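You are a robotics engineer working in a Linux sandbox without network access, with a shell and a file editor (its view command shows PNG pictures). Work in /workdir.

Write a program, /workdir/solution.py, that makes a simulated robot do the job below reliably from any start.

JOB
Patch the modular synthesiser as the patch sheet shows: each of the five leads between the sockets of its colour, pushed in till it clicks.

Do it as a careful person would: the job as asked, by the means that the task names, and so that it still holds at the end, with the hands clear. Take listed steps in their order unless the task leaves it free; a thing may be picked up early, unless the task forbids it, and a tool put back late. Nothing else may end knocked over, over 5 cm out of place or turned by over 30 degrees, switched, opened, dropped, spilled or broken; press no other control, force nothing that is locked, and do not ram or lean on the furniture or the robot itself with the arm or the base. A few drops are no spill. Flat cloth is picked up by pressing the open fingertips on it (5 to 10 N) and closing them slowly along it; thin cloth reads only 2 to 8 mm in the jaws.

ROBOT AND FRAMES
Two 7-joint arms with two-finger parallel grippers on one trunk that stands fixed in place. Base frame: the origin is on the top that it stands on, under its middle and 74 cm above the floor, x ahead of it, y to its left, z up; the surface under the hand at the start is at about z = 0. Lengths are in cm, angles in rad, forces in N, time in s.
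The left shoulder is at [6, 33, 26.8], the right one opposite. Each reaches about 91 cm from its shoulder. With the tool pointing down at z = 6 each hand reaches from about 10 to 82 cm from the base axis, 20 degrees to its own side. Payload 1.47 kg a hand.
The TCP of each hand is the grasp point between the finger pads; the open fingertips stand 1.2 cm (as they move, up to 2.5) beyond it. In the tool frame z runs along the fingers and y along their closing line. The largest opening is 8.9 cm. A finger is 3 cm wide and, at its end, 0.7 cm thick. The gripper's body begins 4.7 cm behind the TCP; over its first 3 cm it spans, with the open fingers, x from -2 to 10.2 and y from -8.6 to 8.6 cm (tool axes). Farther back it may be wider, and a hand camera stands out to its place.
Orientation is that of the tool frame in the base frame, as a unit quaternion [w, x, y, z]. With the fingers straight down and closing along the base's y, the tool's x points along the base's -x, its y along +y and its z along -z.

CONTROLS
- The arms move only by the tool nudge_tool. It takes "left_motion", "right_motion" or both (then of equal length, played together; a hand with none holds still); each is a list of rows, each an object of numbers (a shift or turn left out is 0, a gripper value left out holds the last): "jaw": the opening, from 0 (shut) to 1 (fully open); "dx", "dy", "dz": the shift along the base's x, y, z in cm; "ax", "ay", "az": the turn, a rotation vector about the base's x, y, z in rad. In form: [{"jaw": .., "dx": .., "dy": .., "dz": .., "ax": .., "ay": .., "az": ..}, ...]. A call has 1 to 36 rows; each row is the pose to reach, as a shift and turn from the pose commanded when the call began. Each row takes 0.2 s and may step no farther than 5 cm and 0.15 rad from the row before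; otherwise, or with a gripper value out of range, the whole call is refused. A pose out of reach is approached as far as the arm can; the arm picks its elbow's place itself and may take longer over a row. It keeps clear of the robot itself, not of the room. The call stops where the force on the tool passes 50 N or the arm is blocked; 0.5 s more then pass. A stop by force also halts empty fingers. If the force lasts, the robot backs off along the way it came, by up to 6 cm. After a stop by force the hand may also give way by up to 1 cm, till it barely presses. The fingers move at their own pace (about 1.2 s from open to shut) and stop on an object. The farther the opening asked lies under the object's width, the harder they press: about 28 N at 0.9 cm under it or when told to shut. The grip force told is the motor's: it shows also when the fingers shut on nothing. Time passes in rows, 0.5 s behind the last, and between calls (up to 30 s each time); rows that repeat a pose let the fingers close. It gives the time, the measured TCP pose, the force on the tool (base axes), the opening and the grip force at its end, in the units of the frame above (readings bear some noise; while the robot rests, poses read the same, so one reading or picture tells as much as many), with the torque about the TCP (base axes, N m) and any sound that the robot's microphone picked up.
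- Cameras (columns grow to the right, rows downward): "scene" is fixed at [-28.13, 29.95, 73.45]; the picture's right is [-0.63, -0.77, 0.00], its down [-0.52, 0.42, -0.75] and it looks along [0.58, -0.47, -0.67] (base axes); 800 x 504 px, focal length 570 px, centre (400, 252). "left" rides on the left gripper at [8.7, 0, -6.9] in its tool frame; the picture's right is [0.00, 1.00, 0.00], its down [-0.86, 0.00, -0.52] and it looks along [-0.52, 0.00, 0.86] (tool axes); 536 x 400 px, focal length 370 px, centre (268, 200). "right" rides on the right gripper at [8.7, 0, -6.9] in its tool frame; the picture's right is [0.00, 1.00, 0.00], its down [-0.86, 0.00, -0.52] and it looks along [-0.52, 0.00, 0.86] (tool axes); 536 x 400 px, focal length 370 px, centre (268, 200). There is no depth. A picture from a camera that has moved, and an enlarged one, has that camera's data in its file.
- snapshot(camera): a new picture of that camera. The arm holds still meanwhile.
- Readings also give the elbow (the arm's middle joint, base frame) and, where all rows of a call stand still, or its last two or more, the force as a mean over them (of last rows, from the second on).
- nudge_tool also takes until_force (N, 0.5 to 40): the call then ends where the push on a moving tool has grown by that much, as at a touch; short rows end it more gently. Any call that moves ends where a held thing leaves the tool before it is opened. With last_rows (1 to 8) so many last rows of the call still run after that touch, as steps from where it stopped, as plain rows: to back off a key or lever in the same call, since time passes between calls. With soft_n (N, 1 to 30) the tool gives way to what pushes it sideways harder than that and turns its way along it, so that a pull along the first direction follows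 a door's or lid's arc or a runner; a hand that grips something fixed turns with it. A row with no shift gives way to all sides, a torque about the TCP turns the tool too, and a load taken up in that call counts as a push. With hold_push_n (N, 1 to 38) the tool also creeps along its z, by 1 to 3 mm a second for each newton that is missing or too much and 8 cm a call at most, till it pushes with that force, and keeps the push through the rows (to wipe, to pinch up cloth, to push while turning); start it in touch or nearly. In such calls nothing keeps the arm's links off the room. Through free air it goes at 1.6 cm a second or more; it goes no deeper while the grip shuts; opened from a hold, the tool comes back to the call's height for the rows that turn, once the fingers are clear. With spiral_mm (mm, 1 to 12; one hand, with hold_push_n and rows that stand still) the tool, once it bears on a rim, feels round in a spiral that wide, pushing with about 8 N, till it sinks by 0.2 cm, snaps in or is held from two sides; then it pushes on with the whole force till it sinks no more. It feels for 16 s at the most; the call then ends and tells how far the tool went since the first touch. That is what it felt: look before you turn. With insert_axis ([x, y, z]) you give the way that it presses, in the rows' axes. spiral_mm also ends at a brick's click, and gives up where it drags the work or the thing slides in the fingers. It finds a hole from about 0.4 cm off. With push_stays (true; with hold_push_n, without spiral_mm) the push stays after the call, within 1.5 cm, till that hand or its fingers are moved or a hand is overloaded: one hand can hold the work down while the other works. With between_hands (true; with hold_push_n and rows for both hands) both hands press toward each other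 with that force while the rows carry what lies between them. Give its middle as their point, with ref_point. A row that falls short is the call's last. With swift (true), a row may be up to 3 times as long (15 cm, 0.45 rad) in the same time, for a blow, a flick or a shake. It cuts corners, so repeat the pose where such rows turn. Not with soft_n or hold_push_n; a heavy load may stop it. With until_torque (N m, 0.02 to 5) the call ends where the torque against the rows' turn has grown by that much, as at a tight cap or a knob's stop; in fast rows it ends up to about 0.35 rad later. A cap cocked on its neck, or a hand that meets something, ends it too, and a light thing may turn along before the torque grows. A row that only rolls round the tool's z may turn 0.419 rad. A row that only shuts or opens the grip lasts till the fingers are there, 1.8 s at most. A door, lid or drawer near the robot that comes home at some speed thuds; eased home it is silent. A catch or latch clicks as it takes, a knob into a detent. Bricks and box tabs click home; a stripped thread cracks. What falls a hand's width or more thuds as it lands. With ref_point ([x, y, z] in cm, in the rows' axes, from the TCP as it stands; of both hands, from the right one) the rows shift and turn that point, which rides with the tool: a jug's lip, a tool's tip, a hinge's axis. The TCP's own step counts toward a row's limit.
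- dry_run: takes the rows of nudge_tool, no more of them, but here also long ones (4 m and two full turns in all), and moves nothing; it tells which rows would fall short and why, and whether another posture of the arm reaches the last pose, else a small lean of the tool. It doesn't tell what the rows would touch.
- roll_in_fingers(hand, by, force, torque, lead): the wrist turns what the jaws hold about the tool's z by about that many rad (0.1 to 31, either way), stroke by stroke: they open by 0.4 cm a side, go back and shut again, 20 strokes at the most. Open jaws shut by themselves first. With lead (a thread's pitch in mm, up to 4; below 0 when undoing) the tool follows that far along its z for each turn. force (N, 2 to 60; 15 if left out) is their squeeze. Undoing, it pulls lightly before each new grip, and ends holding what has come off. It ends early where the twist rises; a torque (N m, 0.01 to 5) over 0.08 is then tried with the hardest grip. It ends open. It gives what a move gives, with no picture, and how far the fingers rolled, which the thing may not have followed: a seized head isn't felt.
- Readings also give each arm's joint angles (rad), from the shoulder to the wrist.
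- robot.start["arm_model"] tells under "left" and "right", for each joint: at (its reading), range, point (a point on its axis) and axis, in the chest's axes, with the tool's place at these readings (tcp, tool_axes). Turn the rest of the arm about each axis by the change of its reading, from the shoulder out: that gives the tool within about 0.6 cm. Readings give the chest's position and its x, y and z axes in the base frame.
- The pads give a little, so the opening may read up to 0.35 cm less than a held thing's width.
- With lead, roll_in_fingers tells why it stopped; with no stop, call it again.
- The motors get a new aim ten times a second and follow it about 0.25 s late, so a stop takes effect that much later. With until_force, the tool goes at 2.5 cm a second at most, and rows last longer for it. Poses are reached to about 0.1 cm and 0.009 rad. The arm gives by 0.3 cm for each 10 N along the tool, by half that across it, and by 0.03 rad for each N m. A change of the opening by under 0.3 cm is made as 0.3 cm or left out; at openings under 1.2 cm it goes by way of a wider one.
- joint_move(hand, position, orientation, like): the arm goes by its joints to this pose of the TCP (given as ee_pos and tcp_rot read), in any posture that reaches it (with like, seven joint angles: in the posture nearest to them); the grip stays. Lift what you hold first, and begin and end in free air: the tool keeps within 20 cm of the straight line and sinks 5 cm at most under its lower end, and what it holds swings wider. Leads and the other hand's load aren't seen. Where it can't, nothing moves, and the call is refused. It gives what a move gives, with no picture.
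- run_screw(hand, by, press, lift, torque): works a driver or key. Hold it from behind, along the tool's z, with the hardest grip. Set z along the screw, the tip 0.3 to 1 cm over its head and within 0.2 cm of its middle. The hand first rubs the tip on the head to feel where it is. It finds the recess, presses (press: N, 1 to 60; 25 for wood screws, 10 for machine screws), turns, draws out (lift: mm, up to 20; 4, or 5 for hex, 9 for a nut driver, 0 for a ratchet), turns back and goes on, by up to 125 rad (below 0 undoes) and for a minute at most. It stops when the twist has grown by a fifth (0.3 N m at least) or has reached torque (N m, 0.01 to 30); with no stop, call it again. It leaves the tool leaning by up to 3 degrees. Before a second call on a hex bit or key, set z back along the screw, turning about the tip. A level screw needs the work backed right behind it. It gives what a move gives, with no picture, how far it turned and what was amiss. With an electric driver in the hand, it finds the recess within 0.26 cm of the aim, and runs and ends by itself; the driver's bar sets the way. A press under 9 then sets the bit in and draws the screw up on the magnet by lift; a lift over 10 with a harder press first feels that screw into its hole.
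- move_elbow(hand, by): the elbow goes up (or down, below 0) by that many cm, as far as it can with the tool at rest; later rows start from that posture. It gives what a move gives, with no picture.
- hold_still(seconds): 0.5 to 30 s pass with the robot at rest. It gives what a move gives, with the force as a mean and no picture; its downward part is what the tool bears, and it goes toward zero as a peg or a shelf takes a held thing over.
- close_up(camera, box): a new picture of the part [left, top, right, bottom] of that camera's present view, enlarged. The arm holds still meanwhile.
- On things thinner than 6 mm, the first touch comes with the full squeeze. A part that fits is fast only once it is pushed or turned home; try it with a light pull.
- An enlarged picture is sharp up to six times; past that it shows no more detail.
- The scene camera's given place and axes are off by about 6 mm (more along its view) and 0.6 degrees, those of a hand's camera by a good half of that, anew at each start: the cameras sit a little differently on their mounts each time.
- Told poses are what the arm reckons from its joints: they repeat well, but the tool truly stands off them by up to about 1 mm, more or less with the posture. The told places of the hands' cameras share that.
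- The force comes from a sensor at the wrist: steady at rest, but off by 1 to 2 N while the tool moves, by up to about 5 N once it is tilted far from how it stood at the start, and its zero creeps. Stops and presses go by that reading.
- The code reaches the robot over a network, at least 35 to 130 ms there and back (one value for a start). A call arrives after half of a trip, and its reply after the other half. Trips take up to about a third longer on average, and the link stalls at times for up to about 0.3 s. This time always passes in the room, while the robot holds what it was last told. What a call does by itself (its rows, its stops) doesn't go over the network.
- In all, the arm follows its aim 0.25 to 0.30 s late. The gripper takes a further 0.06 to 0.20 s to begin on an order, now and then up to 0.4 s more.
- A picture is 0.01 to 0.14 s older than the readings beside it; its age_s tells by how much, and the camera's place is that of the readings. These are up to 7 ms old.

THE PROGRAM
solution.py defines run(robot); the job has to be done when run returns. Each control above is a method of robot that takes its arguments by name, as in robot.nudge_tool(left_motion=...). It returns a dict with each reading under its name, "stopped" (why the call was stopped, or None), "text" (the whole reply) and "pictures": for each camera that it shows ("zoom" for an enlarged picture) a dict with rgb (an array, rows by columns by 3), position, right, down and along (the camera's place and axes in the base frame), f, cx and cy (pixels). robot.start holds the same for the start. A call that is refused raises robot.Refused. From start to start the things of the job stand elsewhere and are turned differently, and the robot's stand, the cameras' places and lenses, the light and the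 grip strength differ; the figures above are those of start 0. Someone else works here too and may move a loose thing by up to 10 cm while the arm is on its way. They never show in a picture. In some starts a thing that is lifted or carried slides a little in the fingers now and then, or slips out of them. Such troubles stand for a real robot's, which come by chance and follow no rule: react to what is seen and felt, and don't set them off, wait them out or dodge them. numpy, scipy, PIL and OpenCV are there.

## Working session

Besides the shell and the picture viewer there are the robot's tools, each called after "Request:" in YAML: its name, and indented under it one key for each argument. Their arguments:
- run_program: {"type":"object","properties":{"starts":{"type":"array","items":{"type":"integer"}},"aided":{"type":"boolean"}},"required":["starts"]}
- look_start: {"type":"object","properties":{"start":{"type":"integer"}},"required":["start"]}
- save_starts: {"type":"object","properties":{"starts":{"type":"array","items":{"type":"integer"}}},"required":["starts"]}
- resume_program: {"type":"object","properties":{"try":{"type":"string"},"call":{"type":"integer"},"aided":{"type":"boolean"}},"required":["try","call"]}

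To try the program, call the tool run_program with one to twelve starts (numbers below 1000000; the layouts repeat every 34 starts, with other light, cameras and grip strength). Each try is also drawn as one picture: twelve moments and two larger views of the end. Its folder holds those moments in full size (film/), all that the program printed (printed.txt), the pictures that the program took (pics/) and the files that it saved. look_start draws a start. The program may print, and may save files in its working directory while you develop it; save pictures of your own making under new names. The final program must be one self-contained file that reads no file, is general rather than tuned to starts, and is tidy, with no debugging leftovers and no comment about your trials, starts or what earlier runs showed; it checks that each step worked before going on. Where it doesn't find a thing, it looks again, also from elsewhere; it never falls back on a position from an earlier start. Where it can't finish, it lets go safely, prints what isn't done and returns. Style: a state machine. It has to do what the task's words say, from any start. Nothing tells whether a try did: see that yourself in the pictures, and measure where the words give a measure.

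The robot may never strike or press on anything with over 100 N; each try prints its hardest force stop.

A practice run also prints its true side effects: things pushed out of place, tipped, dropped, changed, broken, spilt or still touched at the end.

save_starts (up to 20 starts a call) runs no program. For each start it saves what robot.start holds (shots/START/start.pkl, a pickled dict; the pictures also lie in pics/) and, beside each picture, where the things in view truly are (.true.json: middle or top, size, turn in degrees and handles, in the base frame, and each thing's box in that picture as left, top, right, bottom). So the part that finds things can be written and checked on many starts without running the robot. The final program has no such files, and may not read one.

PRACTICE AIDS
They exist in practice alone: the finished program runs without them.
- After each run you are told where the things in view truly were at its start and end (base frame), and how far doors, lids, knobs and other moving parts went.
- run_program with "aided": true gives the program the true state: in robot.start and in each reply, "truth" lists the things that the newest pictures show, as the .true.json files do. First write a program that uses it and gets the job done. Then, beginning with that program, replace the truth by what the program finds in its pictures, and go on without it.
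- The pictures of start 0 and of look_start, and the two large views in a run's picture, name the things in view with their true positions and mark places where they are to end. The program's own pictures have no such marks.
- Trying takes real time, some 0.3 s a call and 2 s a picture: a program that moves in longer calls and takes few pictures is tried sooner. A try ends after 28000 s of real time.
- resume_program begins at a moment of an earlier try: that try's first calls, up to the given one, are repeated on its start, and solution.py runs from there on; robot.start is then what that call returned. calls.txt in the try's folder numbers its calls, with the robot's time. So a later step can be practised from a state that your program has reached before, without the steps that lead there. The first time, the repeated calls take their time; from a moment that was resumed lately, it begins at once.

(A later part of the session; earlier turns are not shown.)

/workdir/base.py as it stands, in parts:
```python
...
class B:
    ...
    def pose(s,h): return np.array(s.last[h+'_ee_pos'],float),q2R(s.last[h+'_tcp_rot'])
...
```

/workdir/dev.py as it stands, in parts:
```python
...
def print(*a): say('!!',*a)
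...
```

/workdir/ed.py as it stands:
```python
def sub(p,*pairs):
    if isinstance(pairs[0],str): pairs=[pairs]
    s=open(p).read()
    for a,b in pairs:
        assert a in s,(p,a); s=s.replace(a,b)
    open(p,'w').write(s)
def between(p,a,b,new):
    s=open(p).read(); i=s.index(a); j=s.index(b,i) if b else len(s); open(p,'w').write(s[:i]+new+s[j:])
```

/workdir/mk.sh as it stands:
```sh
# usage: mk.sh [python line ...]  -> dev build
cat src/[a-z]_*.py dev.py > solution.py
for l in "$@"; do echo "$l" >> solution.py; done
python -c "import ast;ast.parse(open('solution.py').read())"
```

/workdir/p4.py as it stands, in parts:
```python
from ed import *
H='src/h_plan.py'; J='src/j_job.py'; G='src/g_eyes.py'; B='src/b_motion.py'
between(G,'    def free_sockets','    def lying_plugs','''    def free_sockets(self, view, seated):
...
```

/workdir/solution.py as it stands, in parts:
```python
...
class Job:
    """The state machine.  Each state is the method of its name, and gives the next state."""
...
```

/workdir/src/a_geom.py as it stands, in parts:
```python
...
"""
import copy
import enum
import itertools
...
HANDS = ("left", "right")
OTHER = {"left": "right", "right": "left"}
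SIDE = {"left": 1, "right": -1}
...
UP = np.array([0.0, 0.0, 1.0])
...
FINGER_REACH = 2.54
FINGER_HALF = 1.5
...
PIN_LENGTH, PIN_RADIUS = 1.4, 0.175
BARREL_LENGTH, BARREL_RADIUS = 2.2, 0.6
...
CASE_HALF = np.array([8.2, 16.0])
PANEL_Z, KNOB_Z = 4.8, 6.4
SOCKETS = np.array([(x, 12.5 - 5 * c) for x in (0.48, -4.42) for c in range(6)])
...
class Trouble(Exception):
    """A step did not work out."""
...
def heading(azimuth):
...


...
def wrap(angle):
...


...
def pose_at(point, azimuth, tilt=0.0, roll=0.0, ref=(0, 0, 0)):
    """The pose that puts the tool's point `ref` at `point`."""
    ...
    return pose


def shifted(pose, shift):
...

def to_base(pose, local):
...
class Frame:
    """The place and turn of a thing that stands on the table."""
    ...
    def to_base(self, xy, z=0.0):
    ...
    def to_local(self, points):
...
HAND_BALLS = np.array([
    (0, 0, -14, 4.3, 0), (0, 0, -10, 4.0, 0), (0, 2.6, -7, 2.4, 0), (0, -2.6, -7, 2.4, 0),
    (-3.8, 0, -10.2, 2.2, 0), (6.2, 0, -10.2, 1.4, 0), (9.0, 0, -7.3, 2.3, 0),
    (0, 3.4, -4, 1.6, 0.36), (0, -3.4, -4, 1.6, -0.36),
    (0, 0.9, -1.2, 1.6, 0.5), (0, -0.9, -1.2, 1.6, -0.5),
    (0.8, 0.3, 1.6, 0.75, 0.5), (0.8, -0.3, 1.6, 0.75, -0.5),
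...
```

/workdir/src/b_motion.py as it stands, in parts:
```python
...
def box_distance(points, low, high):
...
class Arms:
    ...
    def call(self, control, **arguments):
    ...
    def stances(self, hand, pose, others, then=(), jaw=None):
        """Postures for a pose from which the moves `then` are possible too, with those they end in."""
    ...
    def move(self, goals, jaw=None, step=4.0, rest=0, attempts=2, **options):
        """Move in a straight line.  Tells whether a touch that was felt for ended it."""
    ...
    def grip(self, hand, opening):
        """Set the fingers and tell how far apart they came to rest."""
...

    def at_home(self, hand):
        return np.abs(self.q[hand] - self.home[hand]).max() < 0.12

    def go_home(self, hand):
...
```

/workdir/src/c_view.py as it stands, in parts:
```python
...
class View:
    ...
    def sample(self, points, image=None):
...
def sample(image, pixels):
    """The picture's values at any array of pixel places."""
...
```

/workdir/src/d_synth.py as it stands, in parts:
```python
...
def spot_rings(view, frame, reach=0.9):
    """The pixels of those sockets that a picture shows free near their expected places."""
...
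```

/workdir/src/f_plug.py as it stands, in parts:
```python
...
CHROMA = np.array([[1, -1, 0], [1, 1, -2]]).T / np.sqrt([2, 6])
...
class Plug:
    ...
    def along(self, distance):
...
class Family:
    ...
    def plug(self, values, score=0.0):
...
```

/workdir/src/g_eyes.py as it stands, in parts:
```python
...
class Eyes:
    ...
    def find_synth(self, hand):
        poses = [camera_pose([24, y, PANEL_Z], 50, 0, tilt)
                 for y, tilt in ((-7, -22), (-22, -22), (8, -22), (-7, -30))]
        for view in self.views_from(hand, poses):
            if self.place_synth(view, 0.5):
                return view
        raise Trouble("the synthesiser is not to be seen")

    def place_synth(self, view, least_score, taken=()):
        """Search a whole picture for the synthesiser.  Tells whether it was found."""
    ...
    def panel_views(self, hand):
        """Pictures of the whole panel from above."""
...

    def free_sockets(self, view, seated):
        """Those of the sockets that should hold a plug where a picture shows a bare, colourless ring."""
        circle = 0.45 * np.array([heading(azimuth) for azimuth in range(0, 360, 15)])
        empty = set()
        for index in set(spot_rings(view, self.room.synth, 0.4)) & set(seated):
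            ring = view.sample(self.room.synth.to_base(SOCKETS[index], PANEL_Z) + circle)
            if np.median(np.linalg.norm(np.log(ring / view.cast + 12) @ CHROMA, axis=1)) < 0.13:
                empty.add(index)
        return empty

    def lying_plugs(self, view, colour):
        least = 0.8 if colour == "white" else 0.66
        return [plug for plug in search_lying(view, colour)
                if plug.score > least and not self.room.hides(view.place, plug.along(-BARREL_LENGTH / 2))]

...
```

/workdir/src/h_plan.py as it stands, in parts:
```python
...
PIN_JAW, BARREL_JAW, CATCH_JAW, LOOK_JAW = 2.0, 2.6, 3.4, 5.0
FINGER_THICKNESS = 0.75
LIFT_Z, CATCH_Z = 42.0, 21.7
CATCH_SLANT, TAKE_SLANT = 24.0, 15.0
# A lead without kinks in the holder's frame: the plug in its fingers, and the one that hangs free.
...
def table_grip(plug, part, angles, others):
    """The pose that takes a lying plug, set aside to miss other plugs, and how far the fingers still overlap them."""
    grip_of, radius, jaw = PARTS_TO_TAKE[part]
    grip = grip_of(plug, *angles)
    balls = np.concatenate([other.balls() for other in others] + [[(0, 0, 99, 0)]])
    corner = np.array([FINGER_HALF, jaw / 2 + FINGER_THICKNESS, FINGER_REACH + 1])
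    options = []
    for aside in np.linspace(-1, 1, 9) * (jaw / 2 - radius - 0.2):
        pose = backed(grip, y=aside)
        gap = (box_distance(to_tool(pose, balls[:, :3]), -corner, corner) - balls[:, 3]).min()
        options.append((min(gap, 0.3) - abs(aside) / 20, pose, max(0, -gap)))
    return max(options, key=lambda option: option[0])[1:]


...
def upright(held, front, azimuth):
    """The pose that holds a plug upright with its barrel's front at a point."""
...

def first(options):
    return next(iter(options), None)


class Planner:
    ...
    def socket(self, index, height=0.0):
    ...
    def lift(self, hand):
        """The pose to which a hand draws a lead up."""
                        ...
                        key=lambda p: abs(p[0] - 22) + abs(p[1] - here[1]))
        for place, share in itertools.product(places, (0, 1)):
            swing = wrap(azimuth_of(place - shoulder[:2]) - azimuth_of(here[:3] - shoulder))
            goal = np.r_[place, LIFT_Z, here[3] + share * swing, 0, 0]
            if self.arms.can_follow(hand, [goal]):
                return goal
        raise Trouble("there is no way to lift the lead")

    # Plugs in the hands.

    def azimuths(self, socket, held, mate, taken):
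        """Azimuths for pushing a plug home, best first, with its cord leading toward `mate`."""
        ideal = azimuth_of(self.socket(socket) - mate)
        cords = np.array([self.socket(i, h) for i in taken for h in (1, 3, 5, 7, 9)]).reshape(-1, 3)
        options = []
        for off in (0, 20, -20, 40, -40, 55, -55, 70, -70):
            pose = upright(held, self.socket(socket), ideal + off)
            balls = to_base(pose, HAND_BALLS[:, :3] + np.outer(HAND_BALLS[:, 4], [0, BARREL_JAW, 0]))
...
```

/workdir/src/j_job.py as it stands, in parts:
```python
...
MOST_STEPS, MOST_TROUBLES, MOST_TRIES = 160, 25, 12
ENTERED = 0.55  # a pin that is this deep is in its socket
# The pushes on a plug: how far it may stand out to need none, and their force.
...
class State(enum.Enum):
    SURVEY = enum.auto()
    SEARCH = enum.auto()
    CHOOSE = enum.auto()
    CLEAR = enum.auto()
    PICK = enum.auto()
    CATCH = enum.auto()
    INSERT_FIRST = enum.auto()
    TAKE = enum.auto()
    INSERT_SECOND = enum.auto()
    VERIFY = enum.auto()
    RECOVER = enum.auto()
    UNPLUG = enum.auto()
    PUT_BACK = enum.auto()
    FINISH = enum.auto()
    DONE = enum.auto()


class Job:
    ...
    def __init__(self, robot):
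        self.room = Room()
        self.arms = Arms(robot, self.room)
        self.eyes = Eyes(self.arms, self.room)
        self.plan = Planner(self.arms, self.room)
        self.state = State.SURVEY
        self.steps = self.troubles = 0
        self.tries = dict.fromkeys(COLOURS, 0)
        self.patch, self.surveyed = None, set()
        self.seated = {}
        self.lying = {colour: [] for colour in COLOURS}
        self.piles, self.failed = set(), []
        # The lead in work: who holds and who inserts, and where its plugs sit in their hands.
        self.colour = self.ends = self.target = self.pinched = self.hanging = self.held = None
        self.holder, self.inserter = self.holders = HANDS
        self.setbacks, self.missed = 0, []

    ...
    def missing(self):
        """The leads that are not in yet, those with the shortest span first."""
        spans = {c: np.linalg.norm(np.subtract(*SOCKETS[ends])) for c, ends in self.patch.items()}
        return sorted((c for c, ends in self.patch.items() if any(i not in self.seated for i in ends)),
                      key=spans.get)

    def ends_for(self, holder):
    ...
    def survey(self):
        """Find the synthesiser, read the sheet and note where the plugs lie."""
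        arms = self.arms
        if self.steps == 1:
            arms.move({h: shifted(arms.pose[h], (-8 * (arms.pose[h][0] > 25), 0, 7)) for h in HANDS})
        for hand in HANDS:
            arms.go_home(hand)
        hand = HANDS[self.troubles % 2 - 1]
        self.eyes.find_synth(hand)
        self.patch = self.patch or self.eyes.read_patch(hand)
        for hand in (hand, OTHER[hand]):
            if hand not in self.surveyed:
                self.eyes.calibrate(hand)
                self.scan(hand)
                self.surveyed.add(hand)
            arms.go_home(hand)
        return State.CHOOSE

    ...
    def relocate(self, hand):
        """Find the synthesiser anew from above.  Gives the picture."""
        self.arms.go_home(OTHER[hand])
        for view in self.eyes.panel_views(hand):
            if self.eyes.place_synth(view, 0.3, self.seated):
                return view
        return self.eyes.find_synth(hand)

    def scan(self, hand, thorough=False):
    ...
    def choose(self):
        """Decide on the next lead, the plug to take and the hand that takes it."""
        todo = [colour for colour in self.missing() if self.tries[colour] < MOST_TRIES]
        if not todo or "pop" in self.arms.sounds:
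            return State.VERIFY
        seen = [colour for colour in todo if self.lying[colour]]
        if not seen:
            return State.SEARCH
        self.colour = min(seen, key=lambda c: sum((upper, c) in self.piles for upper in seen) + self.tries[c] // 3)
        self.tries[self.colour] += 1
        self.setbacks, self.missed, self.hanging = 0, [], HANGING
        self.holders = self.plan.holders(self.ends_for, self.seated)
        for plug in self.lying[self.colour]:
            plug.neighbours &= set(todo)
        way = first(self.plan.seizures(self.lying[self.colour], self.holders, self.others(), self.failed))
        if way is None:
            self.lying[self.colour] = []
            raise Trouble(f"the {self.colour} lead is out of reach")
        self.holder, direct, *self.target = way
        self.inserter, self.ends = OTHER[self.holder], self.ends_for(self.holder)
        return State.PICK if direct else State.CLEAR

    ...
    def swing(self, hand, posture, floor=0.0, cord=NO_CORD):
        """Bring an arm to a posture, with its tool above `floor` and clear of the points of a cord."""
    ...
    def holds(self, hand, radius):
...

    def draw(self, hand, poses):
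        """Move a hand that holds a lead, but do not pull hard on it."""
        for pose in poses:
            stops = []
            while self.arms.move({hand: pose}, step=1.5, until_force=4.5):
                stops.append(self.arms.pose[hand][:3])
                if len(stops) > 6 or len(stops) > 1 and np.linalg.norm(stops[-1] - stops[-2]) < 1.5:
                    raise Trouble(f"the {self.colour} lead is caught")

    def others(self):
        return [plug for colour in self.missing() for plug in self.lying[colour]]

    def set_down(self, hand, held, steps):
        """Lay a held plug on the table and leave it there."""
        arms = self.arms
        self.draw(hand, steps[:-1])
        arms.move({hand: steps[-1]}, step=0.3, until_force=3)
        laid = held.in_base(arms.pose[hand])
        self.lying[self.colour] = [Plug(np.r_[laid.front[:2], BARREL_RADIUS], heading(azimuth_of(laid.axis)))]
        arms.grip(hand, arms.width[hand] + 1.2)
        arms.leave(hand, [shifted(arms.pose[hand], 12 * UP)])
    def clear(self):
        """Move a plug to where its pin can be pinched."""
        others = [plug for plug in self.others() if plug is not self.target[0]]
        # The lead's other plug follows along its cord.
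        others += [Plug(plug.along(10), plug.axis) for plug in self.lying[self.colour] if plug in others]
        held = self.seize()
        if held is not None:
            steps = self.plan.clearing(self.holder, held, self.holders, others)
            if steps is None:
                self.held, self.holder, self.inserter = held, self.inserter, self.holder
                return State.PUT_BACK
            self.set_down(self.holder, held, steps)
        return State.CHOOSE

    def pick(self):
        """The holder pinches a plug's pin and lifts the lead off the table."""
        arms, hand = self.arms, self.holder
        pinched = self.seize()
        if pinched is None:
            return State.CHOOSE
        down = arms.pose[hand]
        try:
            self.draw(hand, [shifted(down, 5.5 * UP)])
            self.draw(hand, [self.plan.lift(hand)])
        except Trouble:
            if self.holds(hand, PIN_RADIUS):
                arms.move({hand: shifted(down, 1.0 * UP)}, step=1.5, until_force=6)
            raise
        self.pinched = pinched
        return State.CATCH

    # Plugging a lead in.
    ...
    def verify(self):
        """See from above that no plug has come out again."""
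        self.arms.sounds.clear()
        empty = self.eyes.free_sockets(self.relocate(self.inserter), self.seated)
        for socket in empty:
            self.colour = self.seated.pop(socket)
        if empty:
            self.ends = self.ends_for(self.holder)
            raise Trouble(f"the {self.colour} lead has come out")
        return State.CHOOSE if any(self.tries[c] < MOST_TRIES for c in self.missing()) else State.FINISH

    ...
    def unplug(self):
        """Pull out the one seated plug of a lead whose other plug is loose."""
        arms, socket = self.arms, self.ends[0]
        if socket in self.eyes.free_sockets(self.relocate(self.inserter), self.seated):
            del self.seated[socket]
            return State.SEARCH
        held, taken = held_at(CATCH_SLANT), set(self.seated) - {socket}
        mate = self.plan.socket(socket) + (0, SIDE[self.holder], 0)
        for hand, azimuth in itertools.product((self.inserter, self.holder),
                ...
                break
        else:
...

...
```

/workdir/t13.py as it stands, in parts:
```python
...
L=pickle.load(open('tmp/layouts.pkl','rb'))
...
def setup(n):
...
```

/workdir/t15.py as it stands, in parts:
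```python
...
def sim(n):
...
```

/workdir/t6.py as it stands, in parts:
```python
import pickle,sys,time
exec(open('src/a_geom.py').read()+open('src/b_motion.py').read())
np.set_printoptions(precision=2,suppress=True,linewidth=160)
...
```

```bash
cd /workdir && cat > t58.py <<'EOF'
# which insertions put a seated arch under the camera's bracket
from t15 import *
import t15
ORDER=sys.argv[2].split(',')
Job.missing=lambda s:[c for c in sorted(s.patch,key=lambda c:ORDER.index(c[0])) if any(i not in s.seated for i in s.patch[c])]
_i=Job.insert; rec=[]
def ins(s,socket,escort):
    az=s.arms.pose[s.inserter][3]; p=s.plan.socket(socket)[:2]; txt='%d@%d'%(socket,wrap(az-s.room.synth.yaw))
    for c,(a,b) in s.patch.items():
        if a in s.seated and b in s.seated:
            A=np.linspace(s.plan.socket(a)[:2],s.plan.socket(b)[:2],20); B=p+np.outer(np.linspace(4.5,11,20),heading(az)[:2])
            d=np.linalg.norm(A[:,None]-B,axis=-1).min()
            if d<1.5: txt+='(%s%.1f)'%(c[0].upper(),d)
    rec.append(txt); _i(s,socket,escort)
Job.insert=ins
for n in eval(sys.argv[1]):
    rec.clear(); sim(n); print('%2d    '%n,' '.join(rec),flush=True)
EOF
export OMP_NUM_THREADS=1 OPENBLAS_NUM_THREADS=1; (timeout 560 python t58.py "range(34)" r,w,y,g,b > tmp/oa &  timeout 560 python t58.py "range(34)" w,y,r,g,b > tmp/ob; wait); grep -c . tmp/oa tmp/ob; grep '!!' tmp/oa tmp/ob; grep @ tmp/oa | grep -v '!!'; echo; grep @ tmp/ob | grep -v '!!'
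```

```text
tmp/oa:64
tmp/ob:64
 0     0@80 1@-90 10@-78 9@90 7@80 2@-45 8@81(Y0.2) 4@6 3@-44 6@128
 1     0@89 1@-90 10@-51 9@90 2@-50 7@154 8@89(Y0.2) 4@-63 3@-35 6@128
 2     0@66 1@-90 10@-74 9@90 7@46(R0.1) 2@-25 8@15(Y0.5) 4@-63 3@-53 6@53
 3     0@73 1@-89 2@-86 7@79 8@24(Y0.7) 4@-63 6@39 3@-111(G1.2)
 4     0@74 1@-90 10@-66 9@90 2@-45 7@154 8@94(Y0.4) 4@-63 3@-15 6@163
 5     0@77 1@-90 10@-43 9@90 2@-42 7@154 8@97(Y0.6) 4@-63 3@-12 6@163
 6     0@97 1@-90 10@-42 9@89 2@-43 7@154 8@96(Y0.6) 4@-43 6@97 3@-31
 7     0@88 1@-90 10@-51 9@89 2@-51 7@134 4@-71 8@96(Y0.5) 3@-36 6@128
 8     0@46 1@-90 10@-39 9@89 2@-39 7@154 8@15(Y0.5) 4@-23 3@-24 6@163
 9     0@103 1@-90 10@-22 9@89 2@-37 7@154 3@-36 6@128
10     0@93 1@-90 10@-46 9@89 7@93 2@-25 8@92(Y0.3) 4@-63 6@93 3@-31
11     0@86 1@-90 10@-74 9@89 2@-53 7@154 8@85(Y0.1) 4@-63 3@-54 6@128
12     0@80 1@-89 10@-80 9@90 2@-39 7@79 8@44(R0.1)(Y1.0) 4@-63 3@-10 6@38
13     0@76 1@-90 10@-44 9@89 7@76 2@-25 8@96(Y0.5) 4@-63 3@-44 6@163
14     0@82 1@-90 10@-58 9@89 8@81 4@-63 3@-42 6@128
15     0@90 1@-90 10@-70 9@90 2@-49 7@154 8@90(Y0.2) 4@-63 3@-34 6@148
16     0@33 1@-90 10@-86 9@90 2@-50 7@154 8@3(Y0.2) 4@-63 3@-35 6@163
17     0@87 1@-90 10@-53 9@89 2@-38 7@134 8@86(Y0.1) 4@-8 3@-23 6@128
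18     0@88 1@-90 10@-52 9@89 2@-36 7@154 8@88(Y0.1) 4@-63 3@-21 6@128
19     0@76 1@-89 10@-83 9@90 7@41(R0.1) 2@-25 8@42(R0.4)(Y1.0) 4@-63 6@42 3@-111(G1.2)
20     10@-54 9@89 2@-39 7@134 8@86(Y0.1) 4@6 3@-39 6@108
21     0@97 1@-90 10@-43 9@89 2@-43 7@154 8@97(Y0.6) 4@-8 3@-13 6@128
22     0@88 1@-90 10@-52 9@109 2@-37 7@134 8@88(Y0.1) 4@-23 6@88 3@-31
23     0@96 1@-90 10@-64 9@90 2@-43 7@154 8@96(Y0.5) 4@-63 3@-13 6@163
24     0@86 1@-50 10@-72 9@35 7@87 2@-25 4@-73 8@96(Y0.5) 3@-23 6@128
25     0@42 1@-90 10@-58 9@90 2@-42 7@154 8@82(Y0.1) 4@-63 3@-42 6@163
26     0@84 1@-90 10@-56 9@109 2@-41 7@134 8@83(Y0.0) 4@-43 3@-26 6@128
27     0@89 1@-89 10@-71 9@90 2@-51 7@94 8@39(R0.8)(Y1.0) 4@-63 3@0 6@88
28     0@96 1@-90 10@-43 9@89 2@-44 7@154 8@95(Y0.5) 4@-63 3@-43 6@128
29     0@78 1@-90 10@-62 9@90 2@-41 7@154 8@98(Y0.7) 4@-63 3@-11 6@88
30     0@62 1@-89 10@-98 9@90 2@-42 7@154 8@11(Y0.3) 4@-63 3@-42 6@178
31     0@98 1@-90 10@-42 9@89 2@-42 7@154 8@98(Y0.7) 4@-23 3@-12 6@128

 0     10@-78 9@90 7@80 2@-45 0@80 1@-70 8@81(Y0.2) 4@6 3@-44 6@128
 1     10@-51 9@90 2@-50 7@134 0@89 1@-70 8@89(Y0.2) 4@-63 3@-35 6@128
 2     10@-74 9@90 7@46 2@-25 0@66 1@-70 8@15(Y0.5) 4@-63 3@-53 6@53
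 3     2@-86 7@79 0@73 1@-69 8@24(Y0.7) 4@-63 6@39 3@-111(G1.2)
 4     10@-66 9@90 2@-45 7@134 0@74 1@-70 8@94(Y0.4) 4@-63 3@-15 6@163
 5     10@-43 9@90 2@-42 7@134 0@77 1@-70 8@97(Y0.6) 4@-63 3@-12 6@163
 6     10@-42 9@89 2@-43 7@134 0@97 1@-70 8@96(Y0.6) 4@-43 6@97 3@-31
 7     10@-51 9@89 2@-51 7@134 0@88 1@-70 4@-71 8@96(Y0.5) 3@-36 6@128
 8     10@-39 9@89 2@-39 7@154 0@46 1@-70 8@15(Y0.5) 4@-23 3@-24 6@163
 9     10@-22 9@89 2@-37 7@134 0@103 1@-70 3@-36 6@128
10     10@-46 9@89 7@93 2@-25 0@93 1@-70 8@92(Y0.3) 4@-63 6@93 3@-31
11     10@-74 9@89 2@-53 7@134 0@86 1@-70 8@85(Y0.1) 4@-63 3@-54 6@128
12     10@-80 9@90 2@-39 7@79 0@80 1@-69 8@44(R0.1)(Y1.0) 4@-63 3@-10 6@38
13     10@-44 9@89 7@76 2@-25 0@76 1@-70 8@96(Y0.5) 4@-63 3@-44 6@163
14     10@-58 9@89 0@82 1@-90 8@81 4@-63 3@-42 6@128
15     10@-70 9@90 2@-49 7@134 0@90 1@-70 8@90(Y0.2) 4@-63 3@-34 6@148
16     10@-86 9@90 2@-50 7@134 0@33 1@-70 8@3(Y0.2) 4@-63 3@-35 6@163
17     10@-53 9@89 2@-38 7@134 0@87 1@-70 8@86(Y0.1) 4@-8 3@-23 6@128
18     10@-52 9@89 2@-36 7@134 0@88 1@-70 8@88(Y0.1) 4@-63 3@-21 6@128
19     10@-83 9@90 7@41 2@-25 0@76 1@-69 8@42(R0.4)(Y1.0) 4@-63 6@42 3@-111(G1.2)
20     10@-54 9@89 2@-39 7@134 8@86(Y0.1) 4@6 3@-39 6@108
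21     10@-43 9@89 2@-43 7@134 0@97 1@-70 8@97(Y0.6) 4@-8 3@-13 6@128
22     10@-52 9@109 2@-37 7@134 0@88 1@-70 8@88(Y0.1) 4@-23 6@88 3@-31
23     10@-64 9@90 2@-43 7@134 0@96 1@-70 8@96(Y0.5) 4@-63 3@-13 6@163
24     10@-72 9@70 7@87 2@-25 0@86 1@-50 4@-73 8@96(Y0.5) 3@-23 6@128
25     10@-58 9@90 2@-42 7@134 0@42 1@-70 8@82(Y0.1) 4@-63 3@-42 6@178
26     10@-56 9@109 2@-41 7@134 0@84 1@-70 8@83(Y0.0) 4@-43 3@-26 6@128
27     10@-71 9@90 2@-51 7@94 0@89 1@-69 8@39(R0.8)(Y1.0) 4@-63 3@0 6@88
28     10@-43 9@89 2@-44 7@134 0@96 1@-70 8@95(Y0.5) 4@-63 3@-43 6@128
29     10@-62 9@90 2@-41 7@114 0@78 1@-70 8@98(Y0.7) 4@-63 3@-11 6@88
30     10@-98 9@90 2@-42 7@154 0@62 1@-69 8@11(Y0.3) 4@-63 3@-42 6@178
31     10@-42 9@89 2@-42 7@134 0@98 1@-70 8@98(Y0.7) 4@-23 3@-12 6@128
```

```bash
cd /workdir && rm -rf src_bak3 && cp -r src src_bak3 && cat > p5.py <<'EOF'
from ed import *
J,P,E,M='src/j_job.py','src/h_plan.py','src/g_eyes.py','src/b_motion.py'
sub('src/a_geom.py','import copy\n','import contextlib\nimport copy\n')
# order and pocket
sub(J,('''        """The leads that are not in yet, those with the shortest span first."""
        spans = {c: np.linalg.norm(np.subtract(*SOCKETS[ends])) for c, ends in self.patch.items()}
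        return sorted((c for c, ends in self.patch.items() if any(i not in self.seated for i in ends)),
                      key=spans.get)
''','''        """The leads that are not in yet: from right to left, and short ones before those that arch over them."""
        ranks = {c: (SOCKETS[ends, 1].max(), -SOCKETS[ends, 1].min()) for c, ends in self.patch.items()}
        return sorted((c for c, ends in self.patch.items() if any(i not in self.seated for i in ends)),
                      key=ranks.get)
'''))
sub(P,('''        options = []
        for off in (0, 20, -20, 40, -40, 55, -55, 70, -70):
            pose = upright(held, self.socket(socket), ideal + off)
            balls = to_base(pose, HAND_BALLS[:, :3] + np.outer(HAND_BALLS[:, 4], [0, BARREL_JAW, 0]))
            gaps = np.linalg.norm(balls[:, None] - cords, axis=-1) - HAND_BALLS[:, 3:4] - 0.6
''','''        hand = np.vstack([HAND_BALLS, POCKET])
        options = []
        for off in (0, 20, -20, 40, -40, 55, -55, 70, -70):
            pose = upright(held, self.socket(socket), ideal + off)
            balls = to_base(pose, hand[:, :3] + np.outer(hand[:, 4], [0, BARREL_JAW, 0]))
            gaps = np.linalg.norm(balls[:, None] - cords, axis=-1) - hand[:, 3:4] - 0.6
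'''),
('''FINGER_THICKNESS = 0.75
''','''FINGER_THICKNESS = 0.75
POCKET = (4.5, 0, -3.5, 1.6, 0)  # a cord that gets between camera and fingers may hook on the hand
'''),
('''    # Plugs in the hands.
''','''    def shifting(self, goal, plugs):
        """How both hands can move the synthesiser to a place: their postures and touching poses, or None."""
        synth, shift = self.room.synth, goal - self.room.synth.origin
        barrels = np.array([plug.along(-d) for plug in plugs for d in (0, BARREL_LENGTH)] + [(0, 0, 99)])
        if box_distance(synth.to_local(barrels - shift), np.r_[-CASE_HALF, -9], np.r_[CASE_HALF, 9]).min() < 0.6:
            return None
        for skew, tilt in itertools.product((0, 2, -2, 4, -4), (10, 3)):
            postures, touches = {}, {}
            for hand, side in SIDE.items():
                touch = touches[hand] = pose_at(synth.to_base((side * skew, side * CASE_HALF[1]), 2.0),
                                                synth.yaw + 90 * side, tilt, ref=(-FINGER_HALF, 0, FINGER_REACH))
                above, beside = cheek_approach(touch)
                then = [beside] + [shifted(pose, shift + 5 * UP) for pose in (touch, beside, above)]
                postures[hand] = first(q for q, _ in self.arms.stances(hand, above, self.arms.home, then, LOOK_JAW))
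            if all(posture is not None for posture in postures.values()):
                return postures, touches
        return None

    # Plugs in the hands.
'''),
('''def first(options):''','''def cheek_approach(touch):
    """The way down beside an end of the synthesiser."""
    return [shifted(touch, 1.5 * heading(touch[3]) + height * UP) for height in (14, 0)]


def first(options):'''))
sub(M,'''    def at_home(self, hand):''','''    def carry_between(self, shift):
        """Press both hands on what stands between them, lift it a little and set it down again aside."""
        path = [(0, 0)] * 6 + [(0, 0.4), (0, 0.8)] + [(share, 1.2) for share in np.linspace(0, 1, 9)] \\
            + [(1, height) for height in (1.2, 0.9, 0.6, 0.3, 0)]
        rows = [dict(zip(("dx", "dy", "dz"), map(float, share * shift + height * UP))) for share, height in path]
        middle = (self.pose["left"][:3] - self.pose["right"][:3]) / 2
        self.call("nudge_tool", left_motion=rows, right_motion=rows, hold_push_n=15, between_hands=True,
                  ref_point=middle.tolist())

    def at_home(self, hand):''')
between(E,'    def free_sockets(','    def lying_plugs(','''    def empty_sockets(self, hand, sockets, least):
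        """Those of some sockets where at least so many pictures show a bare, colourless ring."""
        circle = 0.45 * np.array([heading(azimuth) for azimuth in range(0, 360, 15)])
        counts = dict.fromkeys(sockets, 0)
        for view in self.panel_views(hand):
            for index in set(spot_rings(view, self.room.synth, 0.4)) & set(sockets):
                ring = view.sample(self.room.synth.to_base(SOCKETS[index], PANEL_Z) + circle)
                counts[index] += np.median(np.linalg.norm(np.log(ring / view.cast + 12) @ CHROMA, axis=1)) < 0.07
        return [index for index in sockets if counts[index] >= least]

''')
sub(J,('''    CLEAR = enum.auto()
''','''    FREE = enum.auto()
    CLEAR = enum.auto()
'''),
('''        self.piles, self.failed = set(), []
''','''        self.piles, self.failed = set(), []
        # Where a lead was caught, and the places to which the synthesiser may be moved to free it.
        self.caught, self.berths = None, []
'''),
('''            arms.go_home(hand)
        return State.CHOOSE
''','''            arms.go_home(hand)
        self.berths = [self.room.synth.to_base((0, side * MOST_SHIFT)) for side in (1, -1)]
        return State.CHOOSE
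'''),
('''ENTERED = 0.55''','''MOST_SHIFT = 4.2  # how far the synthesiser may be moved from its place
ENTERED = 0.55'''),
('''        seen = [colour for colour in todo if self.lying[colour]]
''','''        if self.caught is not None:
            return State.FREE
        seen = [colour for colour in todo if self.lying[colour]]
'''),
('''        self.arms.sounds.clear()
        empty = self.eyes.free_sockets(self.relocate(self.inserter), self.seated)
''','''        self.relocate(self.inserter)
        empty = self.eyes.empty_sockets(self.inserter, self.seated, 1 if "pop" in self.arms.sounds else 2)
        self.arms.sounds.clear()
'''),
('''        if socket in self.eyes.free_sockets(self.relocate(self.inserter), self.seated):
''','''        self.relocate(self.inserter)
        if self.eyes.empty_sockets(self.inserter, [socket], 2):
'''),
('''        """Find the synthesiser anew from above.  Gives the picture."""
        self.arms.go_home(OTHER[hand])
        for view in self.eyes.panel_views(hand):
            if self.eyes.place_synth(view, 0.3, self.seated):
                return view
        return self.eyes.find_synth(hand)
''','''        """Find the synthesiser anew from above."""
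        self.arms.go_home(OTHER[hand])
        if not any(self.eyes.place_synth(view, 0.3, self.seated) for view in self.eyes.panel_views(hand)):
            self.eyes.find_synth(hand)
'''),
('''            self.set_down(self.holder, held, steps)
''','''            with self.or_back(self.holder):
                self.set_down(self.holder, held, steps)
'''),
('''        down = arms.pose[hand]
        try:
            self.draw(hand, [shifted(down, 5.5 * UP)])
            self.draw(hand, [self.plan.lift(hand)])
        except Trouble:
            if self.holds(hand, PIN_RADIUS):
                arms.move({hand: shifted(down, 1.0 * UP)}, step=1.5, until_force=6)
            raise
        self.pinched = pinched
        return State.CATCH
''','''        with self.or_back(hand):
            self.draw(hand, [shifted(arms.pose[hand], 5.5 * UP)])
            self.draw(hand, [self.plan.lift(hand)])
        self.pinched = pinched
        return State.CATCH

    def free(self):
        """A lead lies round a foot of the synthesiser: both hands lift that and set it down a little aside."""
        arms, caught, self.caught = self.arms, self.caught, None
        self.berths.sort(key=lambda berth: -np.linalg.norm(berth - caught))
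        for index, berth in enumerate(self.berths):
            plan = self.plan.shifting(berth, self.others())
            if plan:
                del self.berths[index]
                break
        else:
            return State.CHOOSE
        postures, touches = plan
        for hand in HANDS:
            arms.grip(hand, LOOK_JAW)
            self.swing(hand, postures[hand])
        for hand, touch in touches.items():
            if arms.move({hand: cheek_approach(touch)[1]}, step=1.5, until_force=4) \\
                    or not arms.move({hand: shifted(touch, -heading(touch[3]))}, step=0.15, until_force=2.5):
                raise Trouble(f"the {hand} hand does not meet the synthesiser's end")
        arms.carry_between(berth - self.room.synth.origin)
        self.room.synth = Frame(*berth[:2], self.room.synth.yaw)
        for step in (1, 0):
            arms.move({hand: cheek_approach(arms.pose[hand])[step] for hand in HANDS}, step=1.5, attempts=0)
        self.lying[self.colour] = []
        return State.SEARCH
'''))
between(J,'    def draw(','    def others(','''    def draw(self, hand, poses):
        """Move a hand that holds a lead, but do not pull hard on it."""
        start = self.arms.pose[hand][:3]
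        for pose in poses:
            if self.arms.move({hand: pose}, step=1.5, until_force=4.5):
                self.caught = start
                raise Trouble(f"the {self.colour} lead is caught")

    @contextlib.contextmanager
    def or_back(self, hand):
        """If what is done with it fails, a plug just taken from the table goes back there."""
        down = self.arms.pose[hand]
        try:
            yield
        except Trouble:
            if self.holds(hand, PIN_RADIUS) or self.holds(hand, BARREL_RADIUS):
                self.arms.move({hand: shifted(down, 1.0 * UP)}, step=1.5, until_force=6)
            raise

''')
sub(E,'''            if self.place_synth(view, 0.5):
                return view
        raise Trouble("the synthesiser is not to be seen")''','''            if self.place_synth(view, 0.5):
                return
        raise Trouble("the synthesiser is not to be seen")''')
EOF
python p5.py && grep -n "ranks" -A2 src/j_job.py | head; sed -i 's/^Job.missing=.*$//' t58.py
cat > t59.py <<'EOF'
from t13 import *
for n in eval(sys.argv[1]):
    a,room,P,plugs=setup(n); t=time.time(); out=[]
    for side in(1,-1):
        g=room.synth.to_base((0,side*4.2)); r=P.shifting(g,[]); r2=P.shifting(g,sum(plugs.values(),[]))
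        out.append('%+d:%s%s'%(side,'--------' if r is None else 'x%+.0f t%2.0f '%(room.synth.to_local(to_base(r[1]['left'],(-1.5,0,2.54)))[0],r[1]['left'][4]),' plug' if r and not r2 else '     '))
    print('%2d'%n,np.round(L[n]['synth'],1),*out,'%.0fs'%(time.time()-t))
EOF
python t59.py "range(34)"
```

```text
71:        ranks = {c: (SOCKETS[ends, 1].max(), -SOCKETS[ends, 1].min()) for c, ends in self.patch.items()}
72-        return sorted((c for c, ends in self.patch.items() if any(i not in self.seated for i in ends)),
73:                      key=ranks.get)
74-
75-    def ends_for(self, holder):
 0 [ 25.  -21.2   9. ] +1:x-0 t 3       -1:x-0 t 3       0s
 1 [26.2 -6.5  1. ] +1:x-4 t 3  plug -1:x+0 t 3       0s
 2 [22.7  1.3  4. ] +1:--------      -1:x+2 t 3       1s
 3 [20.5  4.2 -4. ] +1:--------      -1:--------      0s
 4 [23.3 -0.7 -4. ] +1:--------      -1:x-2 t 3       1s
 5 [23.8 -2.2 -7. ] +1:--------      -1:x-4 t 3       1s
 6 [ 25.5 -11.2  -7. ] +1:--------      -1:x-4 t 3       1s
 7 [ 24.8 -22.5   1. ] +1:x+0 t 3       -1:x+0 t 3  plug 0s
 8 [17.7 -6.   4. ] +1:--------      -1:--------      1s
 9 [ 23.8  -9.5 -13. ] +1:--------      -1:--------      0s
10 [ 25.5 -12.   -3. ] +1:x-2 t 3       -1:x-2 t 3  plug 0s
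11 [26.8 -9.3  4. ] +1:x-2 t 3       -1:x-0 t 3       0s
12 [ 24.8  10.5 -10. ] +1:x-0 t 3       -1:x+2 t 3       0s
13 [22.3 -3.8 -6. ] +1:--------      -1:--------      0s
14 [ 25.2 -10.7   8. ] +1:x-4 t 3       -1:x+0 t 3  plug 0s
15 [25.2 -2.8  0. ] +1:x-2 t 3       -1:x+0 t 3  plug 0s
16 [23.3 -1.  16. ] +1:--------      -1:x+4 t 3  plug 1s
17 [ 23.3 -14.3   3. ] +1:--------      -1:x-2 t 3  plug 0s
18 [24.3 -6.8  2. ] +1:--------      -1:x-2 t 3       1s
19 [23.3 10.2 -7. ] +1:x+2 t 3  plug -1:x+4 t 3       0s
20 [ 25.2 -20.2   4. ] +1:x-0 t 3       -1:x-0 t 3       0s
21 [ 24.  -10.3  -7. ] +1:--------      -1:--------      1s
22 [ 23.  -10.8   2. ] +1:--------      -1:x-4 t 3  plug 1s
23 [25.  -2.3 -6. ] +1:x-4 t 3       -1:x-2 t 3       1s
24 [ 24.3 -24.5   3. ] +1:x+0 t 3       -1:x+0 t 3  plug 0s
25 [21.7 -2.2  8. ] +1:--------      -1:--------      1s
26 [ 23.3 -12.5   6. ] +1:--------      -1:x-2 t 3       1s
27 [ 23.   8. -19.] +1:x-0 t 3       -1:x-0 t 3       0s
28 [ 25.7 -11.   -6. ] +1:--------      -1:x-4 t 3  plug 0s
29 [24.3 -0.  -8. ] +1:--------      -1:x-4 t 3       1s
30 [26.  4.  8.] +1:x+2 t 3       -1:x+2 t 3       0s
31 [ 24.2 -10.3  -8. ] +1:--------      -1:--------      1s
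32 [25.8 -8.7 -7. ] +1:--------      -1:x-4 t 3       1s
33 [ 25.8 -23.2   7. ] +1:x+0 t 3       -1:x+0 t 3       0s
```

```bash
cd /workdir && cat > p6.py <<'EOF'
from ed import *
J,P,E,M='src/j_job.py','src/h_plan.py','src/g_eyes.py','src/b_motion.py'
between(P,'        for skew, tilt in itertools.product((0, 2, -2, 4, -4), (10, 3)):','    # Plugs in the hands.','''        postures, touches = {}, {}
        for (hand, side), roll in itertools.product(SIDE.items(), (26, 18, 10, 0)):
            touch = pose_at(synth.to_base((0, side * CASE_HALF[1]), 2.7), synth.yaw + 90 * side, 4, side * roll,
                            ref=(-FINGER_HALF, 0, FINGER_REACH))
            above, beside = cheek_approach(touch)
            then = [beside] + [shifted(pose, shift + 5 * UP) for pose in (touch, beside, above)]
            for posture, _ in itertools.islice(self.arms.stances(hand, above, self.arms.home, then, LOOK_JAW), 1):
                postures[hand], touches[hand] = posture, touch
        return (postures, touches) if len(postures) == 2 else None

''')
EOF
python p6.py; sed -i "s/'x%+.0f t%2.0f '%.*,' plug'/'r%3.0f %3.0f'%(r[1]['left'][5],r[1]['right'][5]),' plug'/" t59.py; python -c "
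from dv import *
print(to_base(pose_at((0,0,0),90,4,20),(0,0,-22)))"; python t59.py "range(34)"
```

```text
[-7.52  1.44 20.62]
 0 [ 25.  -21.2   9. ] +1:r  0   0      -1:r  0   0      0s
 1 [26.2 -6.5  1. ] +1:r  0   0 plug -1:r  0   0      0s
 2 [22.7  1.3  4. ] +1:--------      -1:--------      0s
 3 [20.5  4.2 -4. ] +1:--------      -1:--------      0s
 4 [23.3 -0.7 -4. ] +1:--------      -1:--------      0s
 5 [23.8 -2.2 -7. ] +1:--------      -1:--------      0s
 6 [ 25.5 -11.2  -7. ] +1:--------      -1:--------      0s
 7 [ 24.8 -22.5   1. ] +1:r  0   0      -1:r  0   0 plug 0s
 8 [17.7 -6.   4. ] +1:--------      -1:--------      0s
 9 [ 23.8  -9.5 -13. ] +1:--------      -1:--------      0s
10 [ 25.5 -12.   -3. ] +1:--------      -1:--------      0s
11 [26.8 -9.3  4. ] +1:r  0   0      -1:r  0   0      0s
12 [ 24.8  10.5 -10. ] +1:r  0   0      -1:r  0   0      0s
13 [22.3 -3.8 -6. ] +1:--------      -1:--------      0s
14 [ 25.2 -10.7   8. ] +1:r  0   0      -1:r  0   0 plug 0s
15 [25.2 -2.8  0. ] +1:r  0   0      -1:r  0   0 plug 0s
16 [23.3 -1.  16. ] +1:--------      -1:--------      0s
17 [ 23.3 -14.3   3. ] +1:--------      -1:--------      0s
18 [24.3 -6.8  2. ] +1:--------      -1:--------      0s
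19 [23.3 10.2 -7. ] +1:--------      -1:--------      0s
20 [ 25.2 -20.2   4. ] +1:r  0   0      -1:r  0   0      0s
21 [ 24.  -10.3  -7. ] +1:--------      -1:--------      0s
22 [ 23.  -10.8   2. ] +1:--------      -1:--------      0s
23 [25.  -2.3 -6. ] +1:--------      -1:--------      0s
24 [ 24.3 -24.5   3. ] +1:r  0   0      -1:r  0   0 plug 0s
25 [21.7 -2.2  8. ] +1:--------      -1:--------      0s
26 [ 23.3 -12.5   6. ] +1:--------      -1:--------      0s
27 [ 23.   8. -19.] +1:r  0   0      -1:r  0   0      0s
28 [ 25.7 -11.   -6. ] +1:--------      -1:--------      0s
29 [24.3 -0.  -8. ] +1:--------      -1:--------      0s
30 [26.  4.  8.] +1:--------      -1:--------      0s
31 [ 24.2 -10.3  -8. ] +1:--------      -1:--------      0s
32 [25.8 -8.7 -7. ] +1:--------      -1:--------      0s
33 [ 25.8 -23.2   7. ] +1:r  0   0      -1:r  0   0      0s
```

```bash
cd /workdir && sed -i 's/4, side \* roll,/4, -side * roll,/; s/SIDE.items(), (26, 18, 10, 0))/SIDE.items(), (0, 26, 18, 10))/' src/h_plan.py; python t59.py "range(34)"
```

```text
 0 [ 25.  -21.2   9. ] +1:r-10  10      -1:r-10  10      0s
 1 [26.2 -6.5  1. ] +1:r-10  10 plug -1:r-10  10      0s
 2 [22.7  1.3  4. ] +1:r-10  10      -1:r-10  10      0s
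 3 [20.5  4.2 -4. ] +1:r-10  10 plug -1:r-10  10      0s
 4 [23.3 -0.7 -4. ] +1:r-10  10      -1:r-10  10      0s
 5 [23.8 -2.2 -7. ] +1:r-10  10      -1:r-10  10      0s
 6 [ 25.5 -11.2  -7. ] +1:r-10  10 plug -1:r-10  10      0s
 7 [ 24.8 -22.5   1. ] +1:r-10  10      -1:r-10  10 plug 0s
 8 [17.7 -6.   4. ] +1:--------      -1:r-10  18      0s
 9 [ 23.8  -9.5 -13. ] +1:--------      -1:r-10  18      0s
10 [ 25.5 -12.   -3. ] +1:r-10  10      -1:r-10  10 plug 0s
11 [26.8 -9.3  4. ] +1:r-10  10      -1:r-10  10      0s
12 [ 24.8  10.5 -10. ] +1:r-10  10      -1:r-10  10      0s
13 [22.3 -3.8 -6. ] +1:r-10  10 plug -1:r-10  10 plug 0s
14 [ 25.2 -10.7   8. ] +1:r-10  10      -1:r-10  10 plug 0s
15 [25.2 -2.8  0. ] +1:r-10  10      -1:r-10  10 plug 0s
16 [23.3 -1.  16. ] +1:r-18  10      -1:r-10  10 plug 0s
17 [ 23.3 -14.3   3. ] +1:r-10  10      -1:r-10  10 plug 0s
18 [24.3 -6.8  2. ] +1:r-10  10      -1:r-10  10      0s
19 [23.3 10.2 -7. ] +1:r-10  10 plug -1:r-10  10      0s
20 [ 25.2 -20.2   4. ] +1:r-10  10      -1:r-10  10      0s
21 [ 24.  -10.3  -7. ] +1:r-10  10      -1:r-10  10      0s
22 [ 23.  -10.8   2. ] +1:r-10  10      -1:r-10  10 plug 0s
23 [25.  -2.3 -6. ] +1:r-10  10      -1:r-10  10      0s
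24 [ 24.3 -24.5   3. ] +1:r-10  10      -1:r-10  10 plug 0s
25 [21.7 -2.2  8. ] +1:r-10  10      -1:r-10  10      0s
26 [ 23.3 -12.5   6. ] +1:r-10  10      -1:r-10  10      0s
27 [ 23.   8. -19.] +1:r-10  10      -1:r-10  10      0s
28 [ 25.7 -11.   -6. ] +1:r-10  10 plug -1:r-10  10 plug 0s
29 [24.3 -0.  -8. ] +1:r-10  10 plug -1:r-10  10      0s
30 [26.  4.  8.] +1:r-10  10      -1:r-10  10      0s
31 [ 24.2 -10.3  -8. ] +1:r-10  10 plug -1:r-10  10      0s
32 [25.8 -8.7 -7. ] +1:r-10  10      -1:r-10  10      0s
33 [ 25.8 -23.2   7. ] +1:r-10  10      -1:r-10  10      0s
```

```bash
cd /workdir && export OMP_NUM_THREADS=1 OPENBLAS_NUM_THREADS=1; (timeout 560 python t58.py "range(0,34,2)" x > tmp/oa &  timeout 560 python t58.py "range(1,34,2)" x > tmp/ob; wait); sort -n -s tmp/oa tmp/ob | cut -c1-150
```

```text
 0  wL *gR0/-25 gR yR9/0 rR bL | 615s 315c gap -2.7 cpu 11
 0     10@-78 9@90 8@81 4@6 7@80 2@-45 0@80 1@-35 3@-44 6@128
 1  wL gR yL *rR0/-25 rR *bL0/-25 bL | 616s 314c gap -0.9 cpu 8
 1     10@-51 9@90 8@89 4@-63 2@-50 7@134 0@89 1@-34 3@-35 6@128
 2  *wL0/-25 wL gR0/-8 *yL0/-25 yR rR *bL0/-25 bL | 668s 344c gap -0.9 cpu 12
 2     10@-74 9@90 8@66 4@-63 7@46 2@-25 0@66 1@-34 3@-53 6@53
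 3  *gR0/-25 gR yL0/-8 *rR0/-25^ rR *bL bR | 556s 280c gap -0.9 cpu 38
 3     8@54 4@-63 2@-66 7@79 0@73 1@-34 6@39 3@-71
 4  *wL0/-25 wL *gR0/-25 gR *yL0/-38 yL rR *bL0/-25 bL | 661s 341c gap -0.9 cpu 16
 4     10@-66 9@90 8@94 4@-63 2@-45 7@134 0@74 1@-35 3@-15 6@163
 5  *wL0/-25 wL *gR0/-38 gR yL *rR0/-25 rR bL | 640s 326c gap -0.9 cpu 14
 5     10@-43 9@90 8@97 4@-63 2@-42 7@134 0@97 1@-35 3@-12 6@163
 6  wL *gR0/-25 gR yL rR bR | 598s 308c gap -0.9 cpu 11
 6     10@-42 9@89 8@96 4@-43 2@-43 7@134 0@97 1@-35 6@97 3@-31
 7  *wL0/-25 wL *gR^ gL yL rR bL | 666s 338c gap -0.9 cpu 16
 7     10@-51 9@89 4@-71 8@96 2@-51 7@134 0@88 1@-35 3@-36 6@128
 8  wL *gR0/-25 gR yL *rR180/25 rR bL0/-8 | 621s 321c gap -0.9 cpu 15
 8     10@-39 9@89 8@66 4@-23 2@-39 7@154 0@46 1@-35 3@-24 6@163
 9  wL yL rR *bL0/-25 bL | 483s 247c gap -0.9 cpu 8
 9     10@-22 9@89 2@-37 7@134 0@103 1@-70 3@-36 6@128
10  wL *gR0/-25 gR yR *rR180/25 rR bR | 626s 325c gap -0.9 cpu 12
10     10@-46 9@89 8@92 4@-63 7@93 2@-25 0@93 1@-35 6@93 3@-31
11  wL *gR0/-38 gR yL rR *bL0/-25 bL | 625s 318c gap -0.9 cpu 8
11     10@-74 9@89 8@86 4@-63 2@-53 7@134 0@86 1@-35 3@-54 6@128
12  wL *gR0/-38 gR yL rR *bL0/-25 bL | 615s 318c gap -0.9 cpu 20
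12     10@-80 9@90 8@59 4@-63 2@-39 7@79 0@80 1@-34 3@-10 6@38
13  *wL0/-25 wL *gR0/-25 gR yR *rR0/-25 rR *bL0/25 bL | 679s 353c gap -0.9 cpu 19
13     10@-44 9@89 8@96 4@-63 7@76 2@-25 0@76 1@-35 3@-44 6@163
14  *wL0/-25 wL gR *rR rR bL | 515s 262c gap -0.9 cpu 13
14     10@-58 9@89 8@81 4@-63 0@82 1@-35 3@-42 6@128
15  *wL0/-25 wL *gR0/-25 gR yL *rR0/-25 rR *bL0/-25 bL9/0 bL9/0 | 652s 337c gap -0.9 cpu 13
15     10@-70 9@90 8@90 4@-63 2@-49 7@134 0@90 1@-35 3@-34 6@148
16  *wL0/-25 wL gR *yL0/-38 yL rR16/-8 *bL0/-25 bL | 629s 326c gap -0.9 cpu 14
16     10@-86 9@90 8@74 4@-63 2@-50 7@134 0@33 1@-35 3@-35 6@163
17  *wL0/-25 wL *gR0/-25 gR yL rR *bL0/-25 bL | 641s 325c gap -0.9 cpu 13
17     10@-53 9@89 8@86 4@-8 2@-38 7@134 0@87 1@-35 3@-23 6@128
18  wL gR0/-8 yL rR0/-8 *bL0/-38 bL | 595s 306c gap -0.9 cpu 9
18     10@-52 9@89 8@88 4@-63 2@-36 7@134 0@88 1@-34 3@-21 6@128
19  wL *gR0/37 gR *yL0/-25^ yR rR *bL bR | 687s 346c gap -0.9 cpu 42
19     10@-83 9@90 8@57 4@-63 7@41 2@-25 0@76 1@-34 6@42 3@-111(G1.2)
20  wL gR yL *bL bL | 498s 256c gap -1.8 cpu 8
20     10@-54 9@89 8@86 4@6 2@-39 7@134 3@-39 6@108
21  wL gR yL rR *bL0/-38 bL | 594s 304c gap -0.9 cpu 8
21     10@-43 9@89 8@97 4@-8 2@-43 7@134 0@97 1@-35 3@-13 6@128
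22  *wL0/-38 wL *gR0/-25 gR yL rR bR | 624s 319c gap -0.9 cpu 12
22     10@-52 9@109 8@88 4@-23 2@-37 7@134 0@88 1@-35 6@88 3@-31
23  wL *gR0/-38 gR yL *rR0/-38 rR *bL0/-25 bL | 635s 324c gap -0.9 cpu 11
23     10@-64 9@90 8@96 4@-63 2@-43 7@134 0@96 1@-35 3@-13 6@163
24  *wL0/-38 wL *gR0/25^ gL *yR yR rR bL | 668s 348c gap -2.2 cpu 17
24     10@-72 9@70 4@-73 8@96 7@87 2@-25 0@86 1@-35 3@-23 6@128
25  wL *gR0/-38^ gR yL *rR0/-25 rR bL9/-8 | 629s 318c gap -0.9 cpu 14
25     10@-58 9@90 8@82 4@-63 2@-42 7@134 0@42 1@-35 3@-42 6@178
26  *wL0/-38 wL *gR0/-25 gR yL rR bL | 609s 316c gap -0.9 cpu 14
26     10@-56 9@109 8@83 4@-43 2@-41 7@134 0@84 1@-35 3@-26 6@128
27  wL *gR0/-38 gR yL !! PICK the left hand has no clear way @195 | 262s 136c gap -0.9 cpu 6
27     10@-71 9@90 8@69 4@-63
28  *wL0/-25 wL *gR0/-25 gR yL rR bL | 615s 314c gap -0.9 cpu 13
28     10@-43 9@89 8@95 4@-63 2@-44 7@134 0@96 1@-35 3@-43 6@128
29  *wL0/-38 wL gR0/-8 *yL0/-25 yL *rR0/-25 rR bL0/-8 | 629s 327c gap -0.9 cpu 13
29     10@-62 9@90 8@98 4@-63 2@-41 7@114 0@78 1@-35 3@-11 6@88
30  wL gR yL *rR0/-25 rR *bL180/37 bL | 617s 317c gap -0.9 cpu 9
30     10@-98 9@90 8@62 4@-63 2@-42 7@154 0@62 1@-34 3@-42 6@178
31  wL0/-8 gR yL *rR0/-25 rR *bL0/-38 bL | 609s 313c gap -0.9 cpu 12
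31     10@-42 9@89 8@98 4@-23 2@-42 7@134 0@98 1@-35 3@-12 6@128
32  wL0/-8 gR yL *rR0/-38 rR *bL0/37 bL | 611s 315c gap -0.9 cpu 14
32     10@-43 9@90 8@97 4@-63 2@-42 7@134 0@97 1@-35 3@-43 6@128
33  wL0/-8 yL rR bL | 473s 242c gap -0.9 cpu 10
33     10@-76 9@49 2@-42 7@114 0@82 1@-70 3@-42 6@128
```

```bash
cd /workdir && bash mk.sh "LIMIT=3000" "MAXTROUBLE=6"
tail -3 solution.py
```

```text
    except Exception: say(traceback.format_exc()[-900:]); _print('EXC')
LIMIT=3000
MAXTROUBLE=6
```

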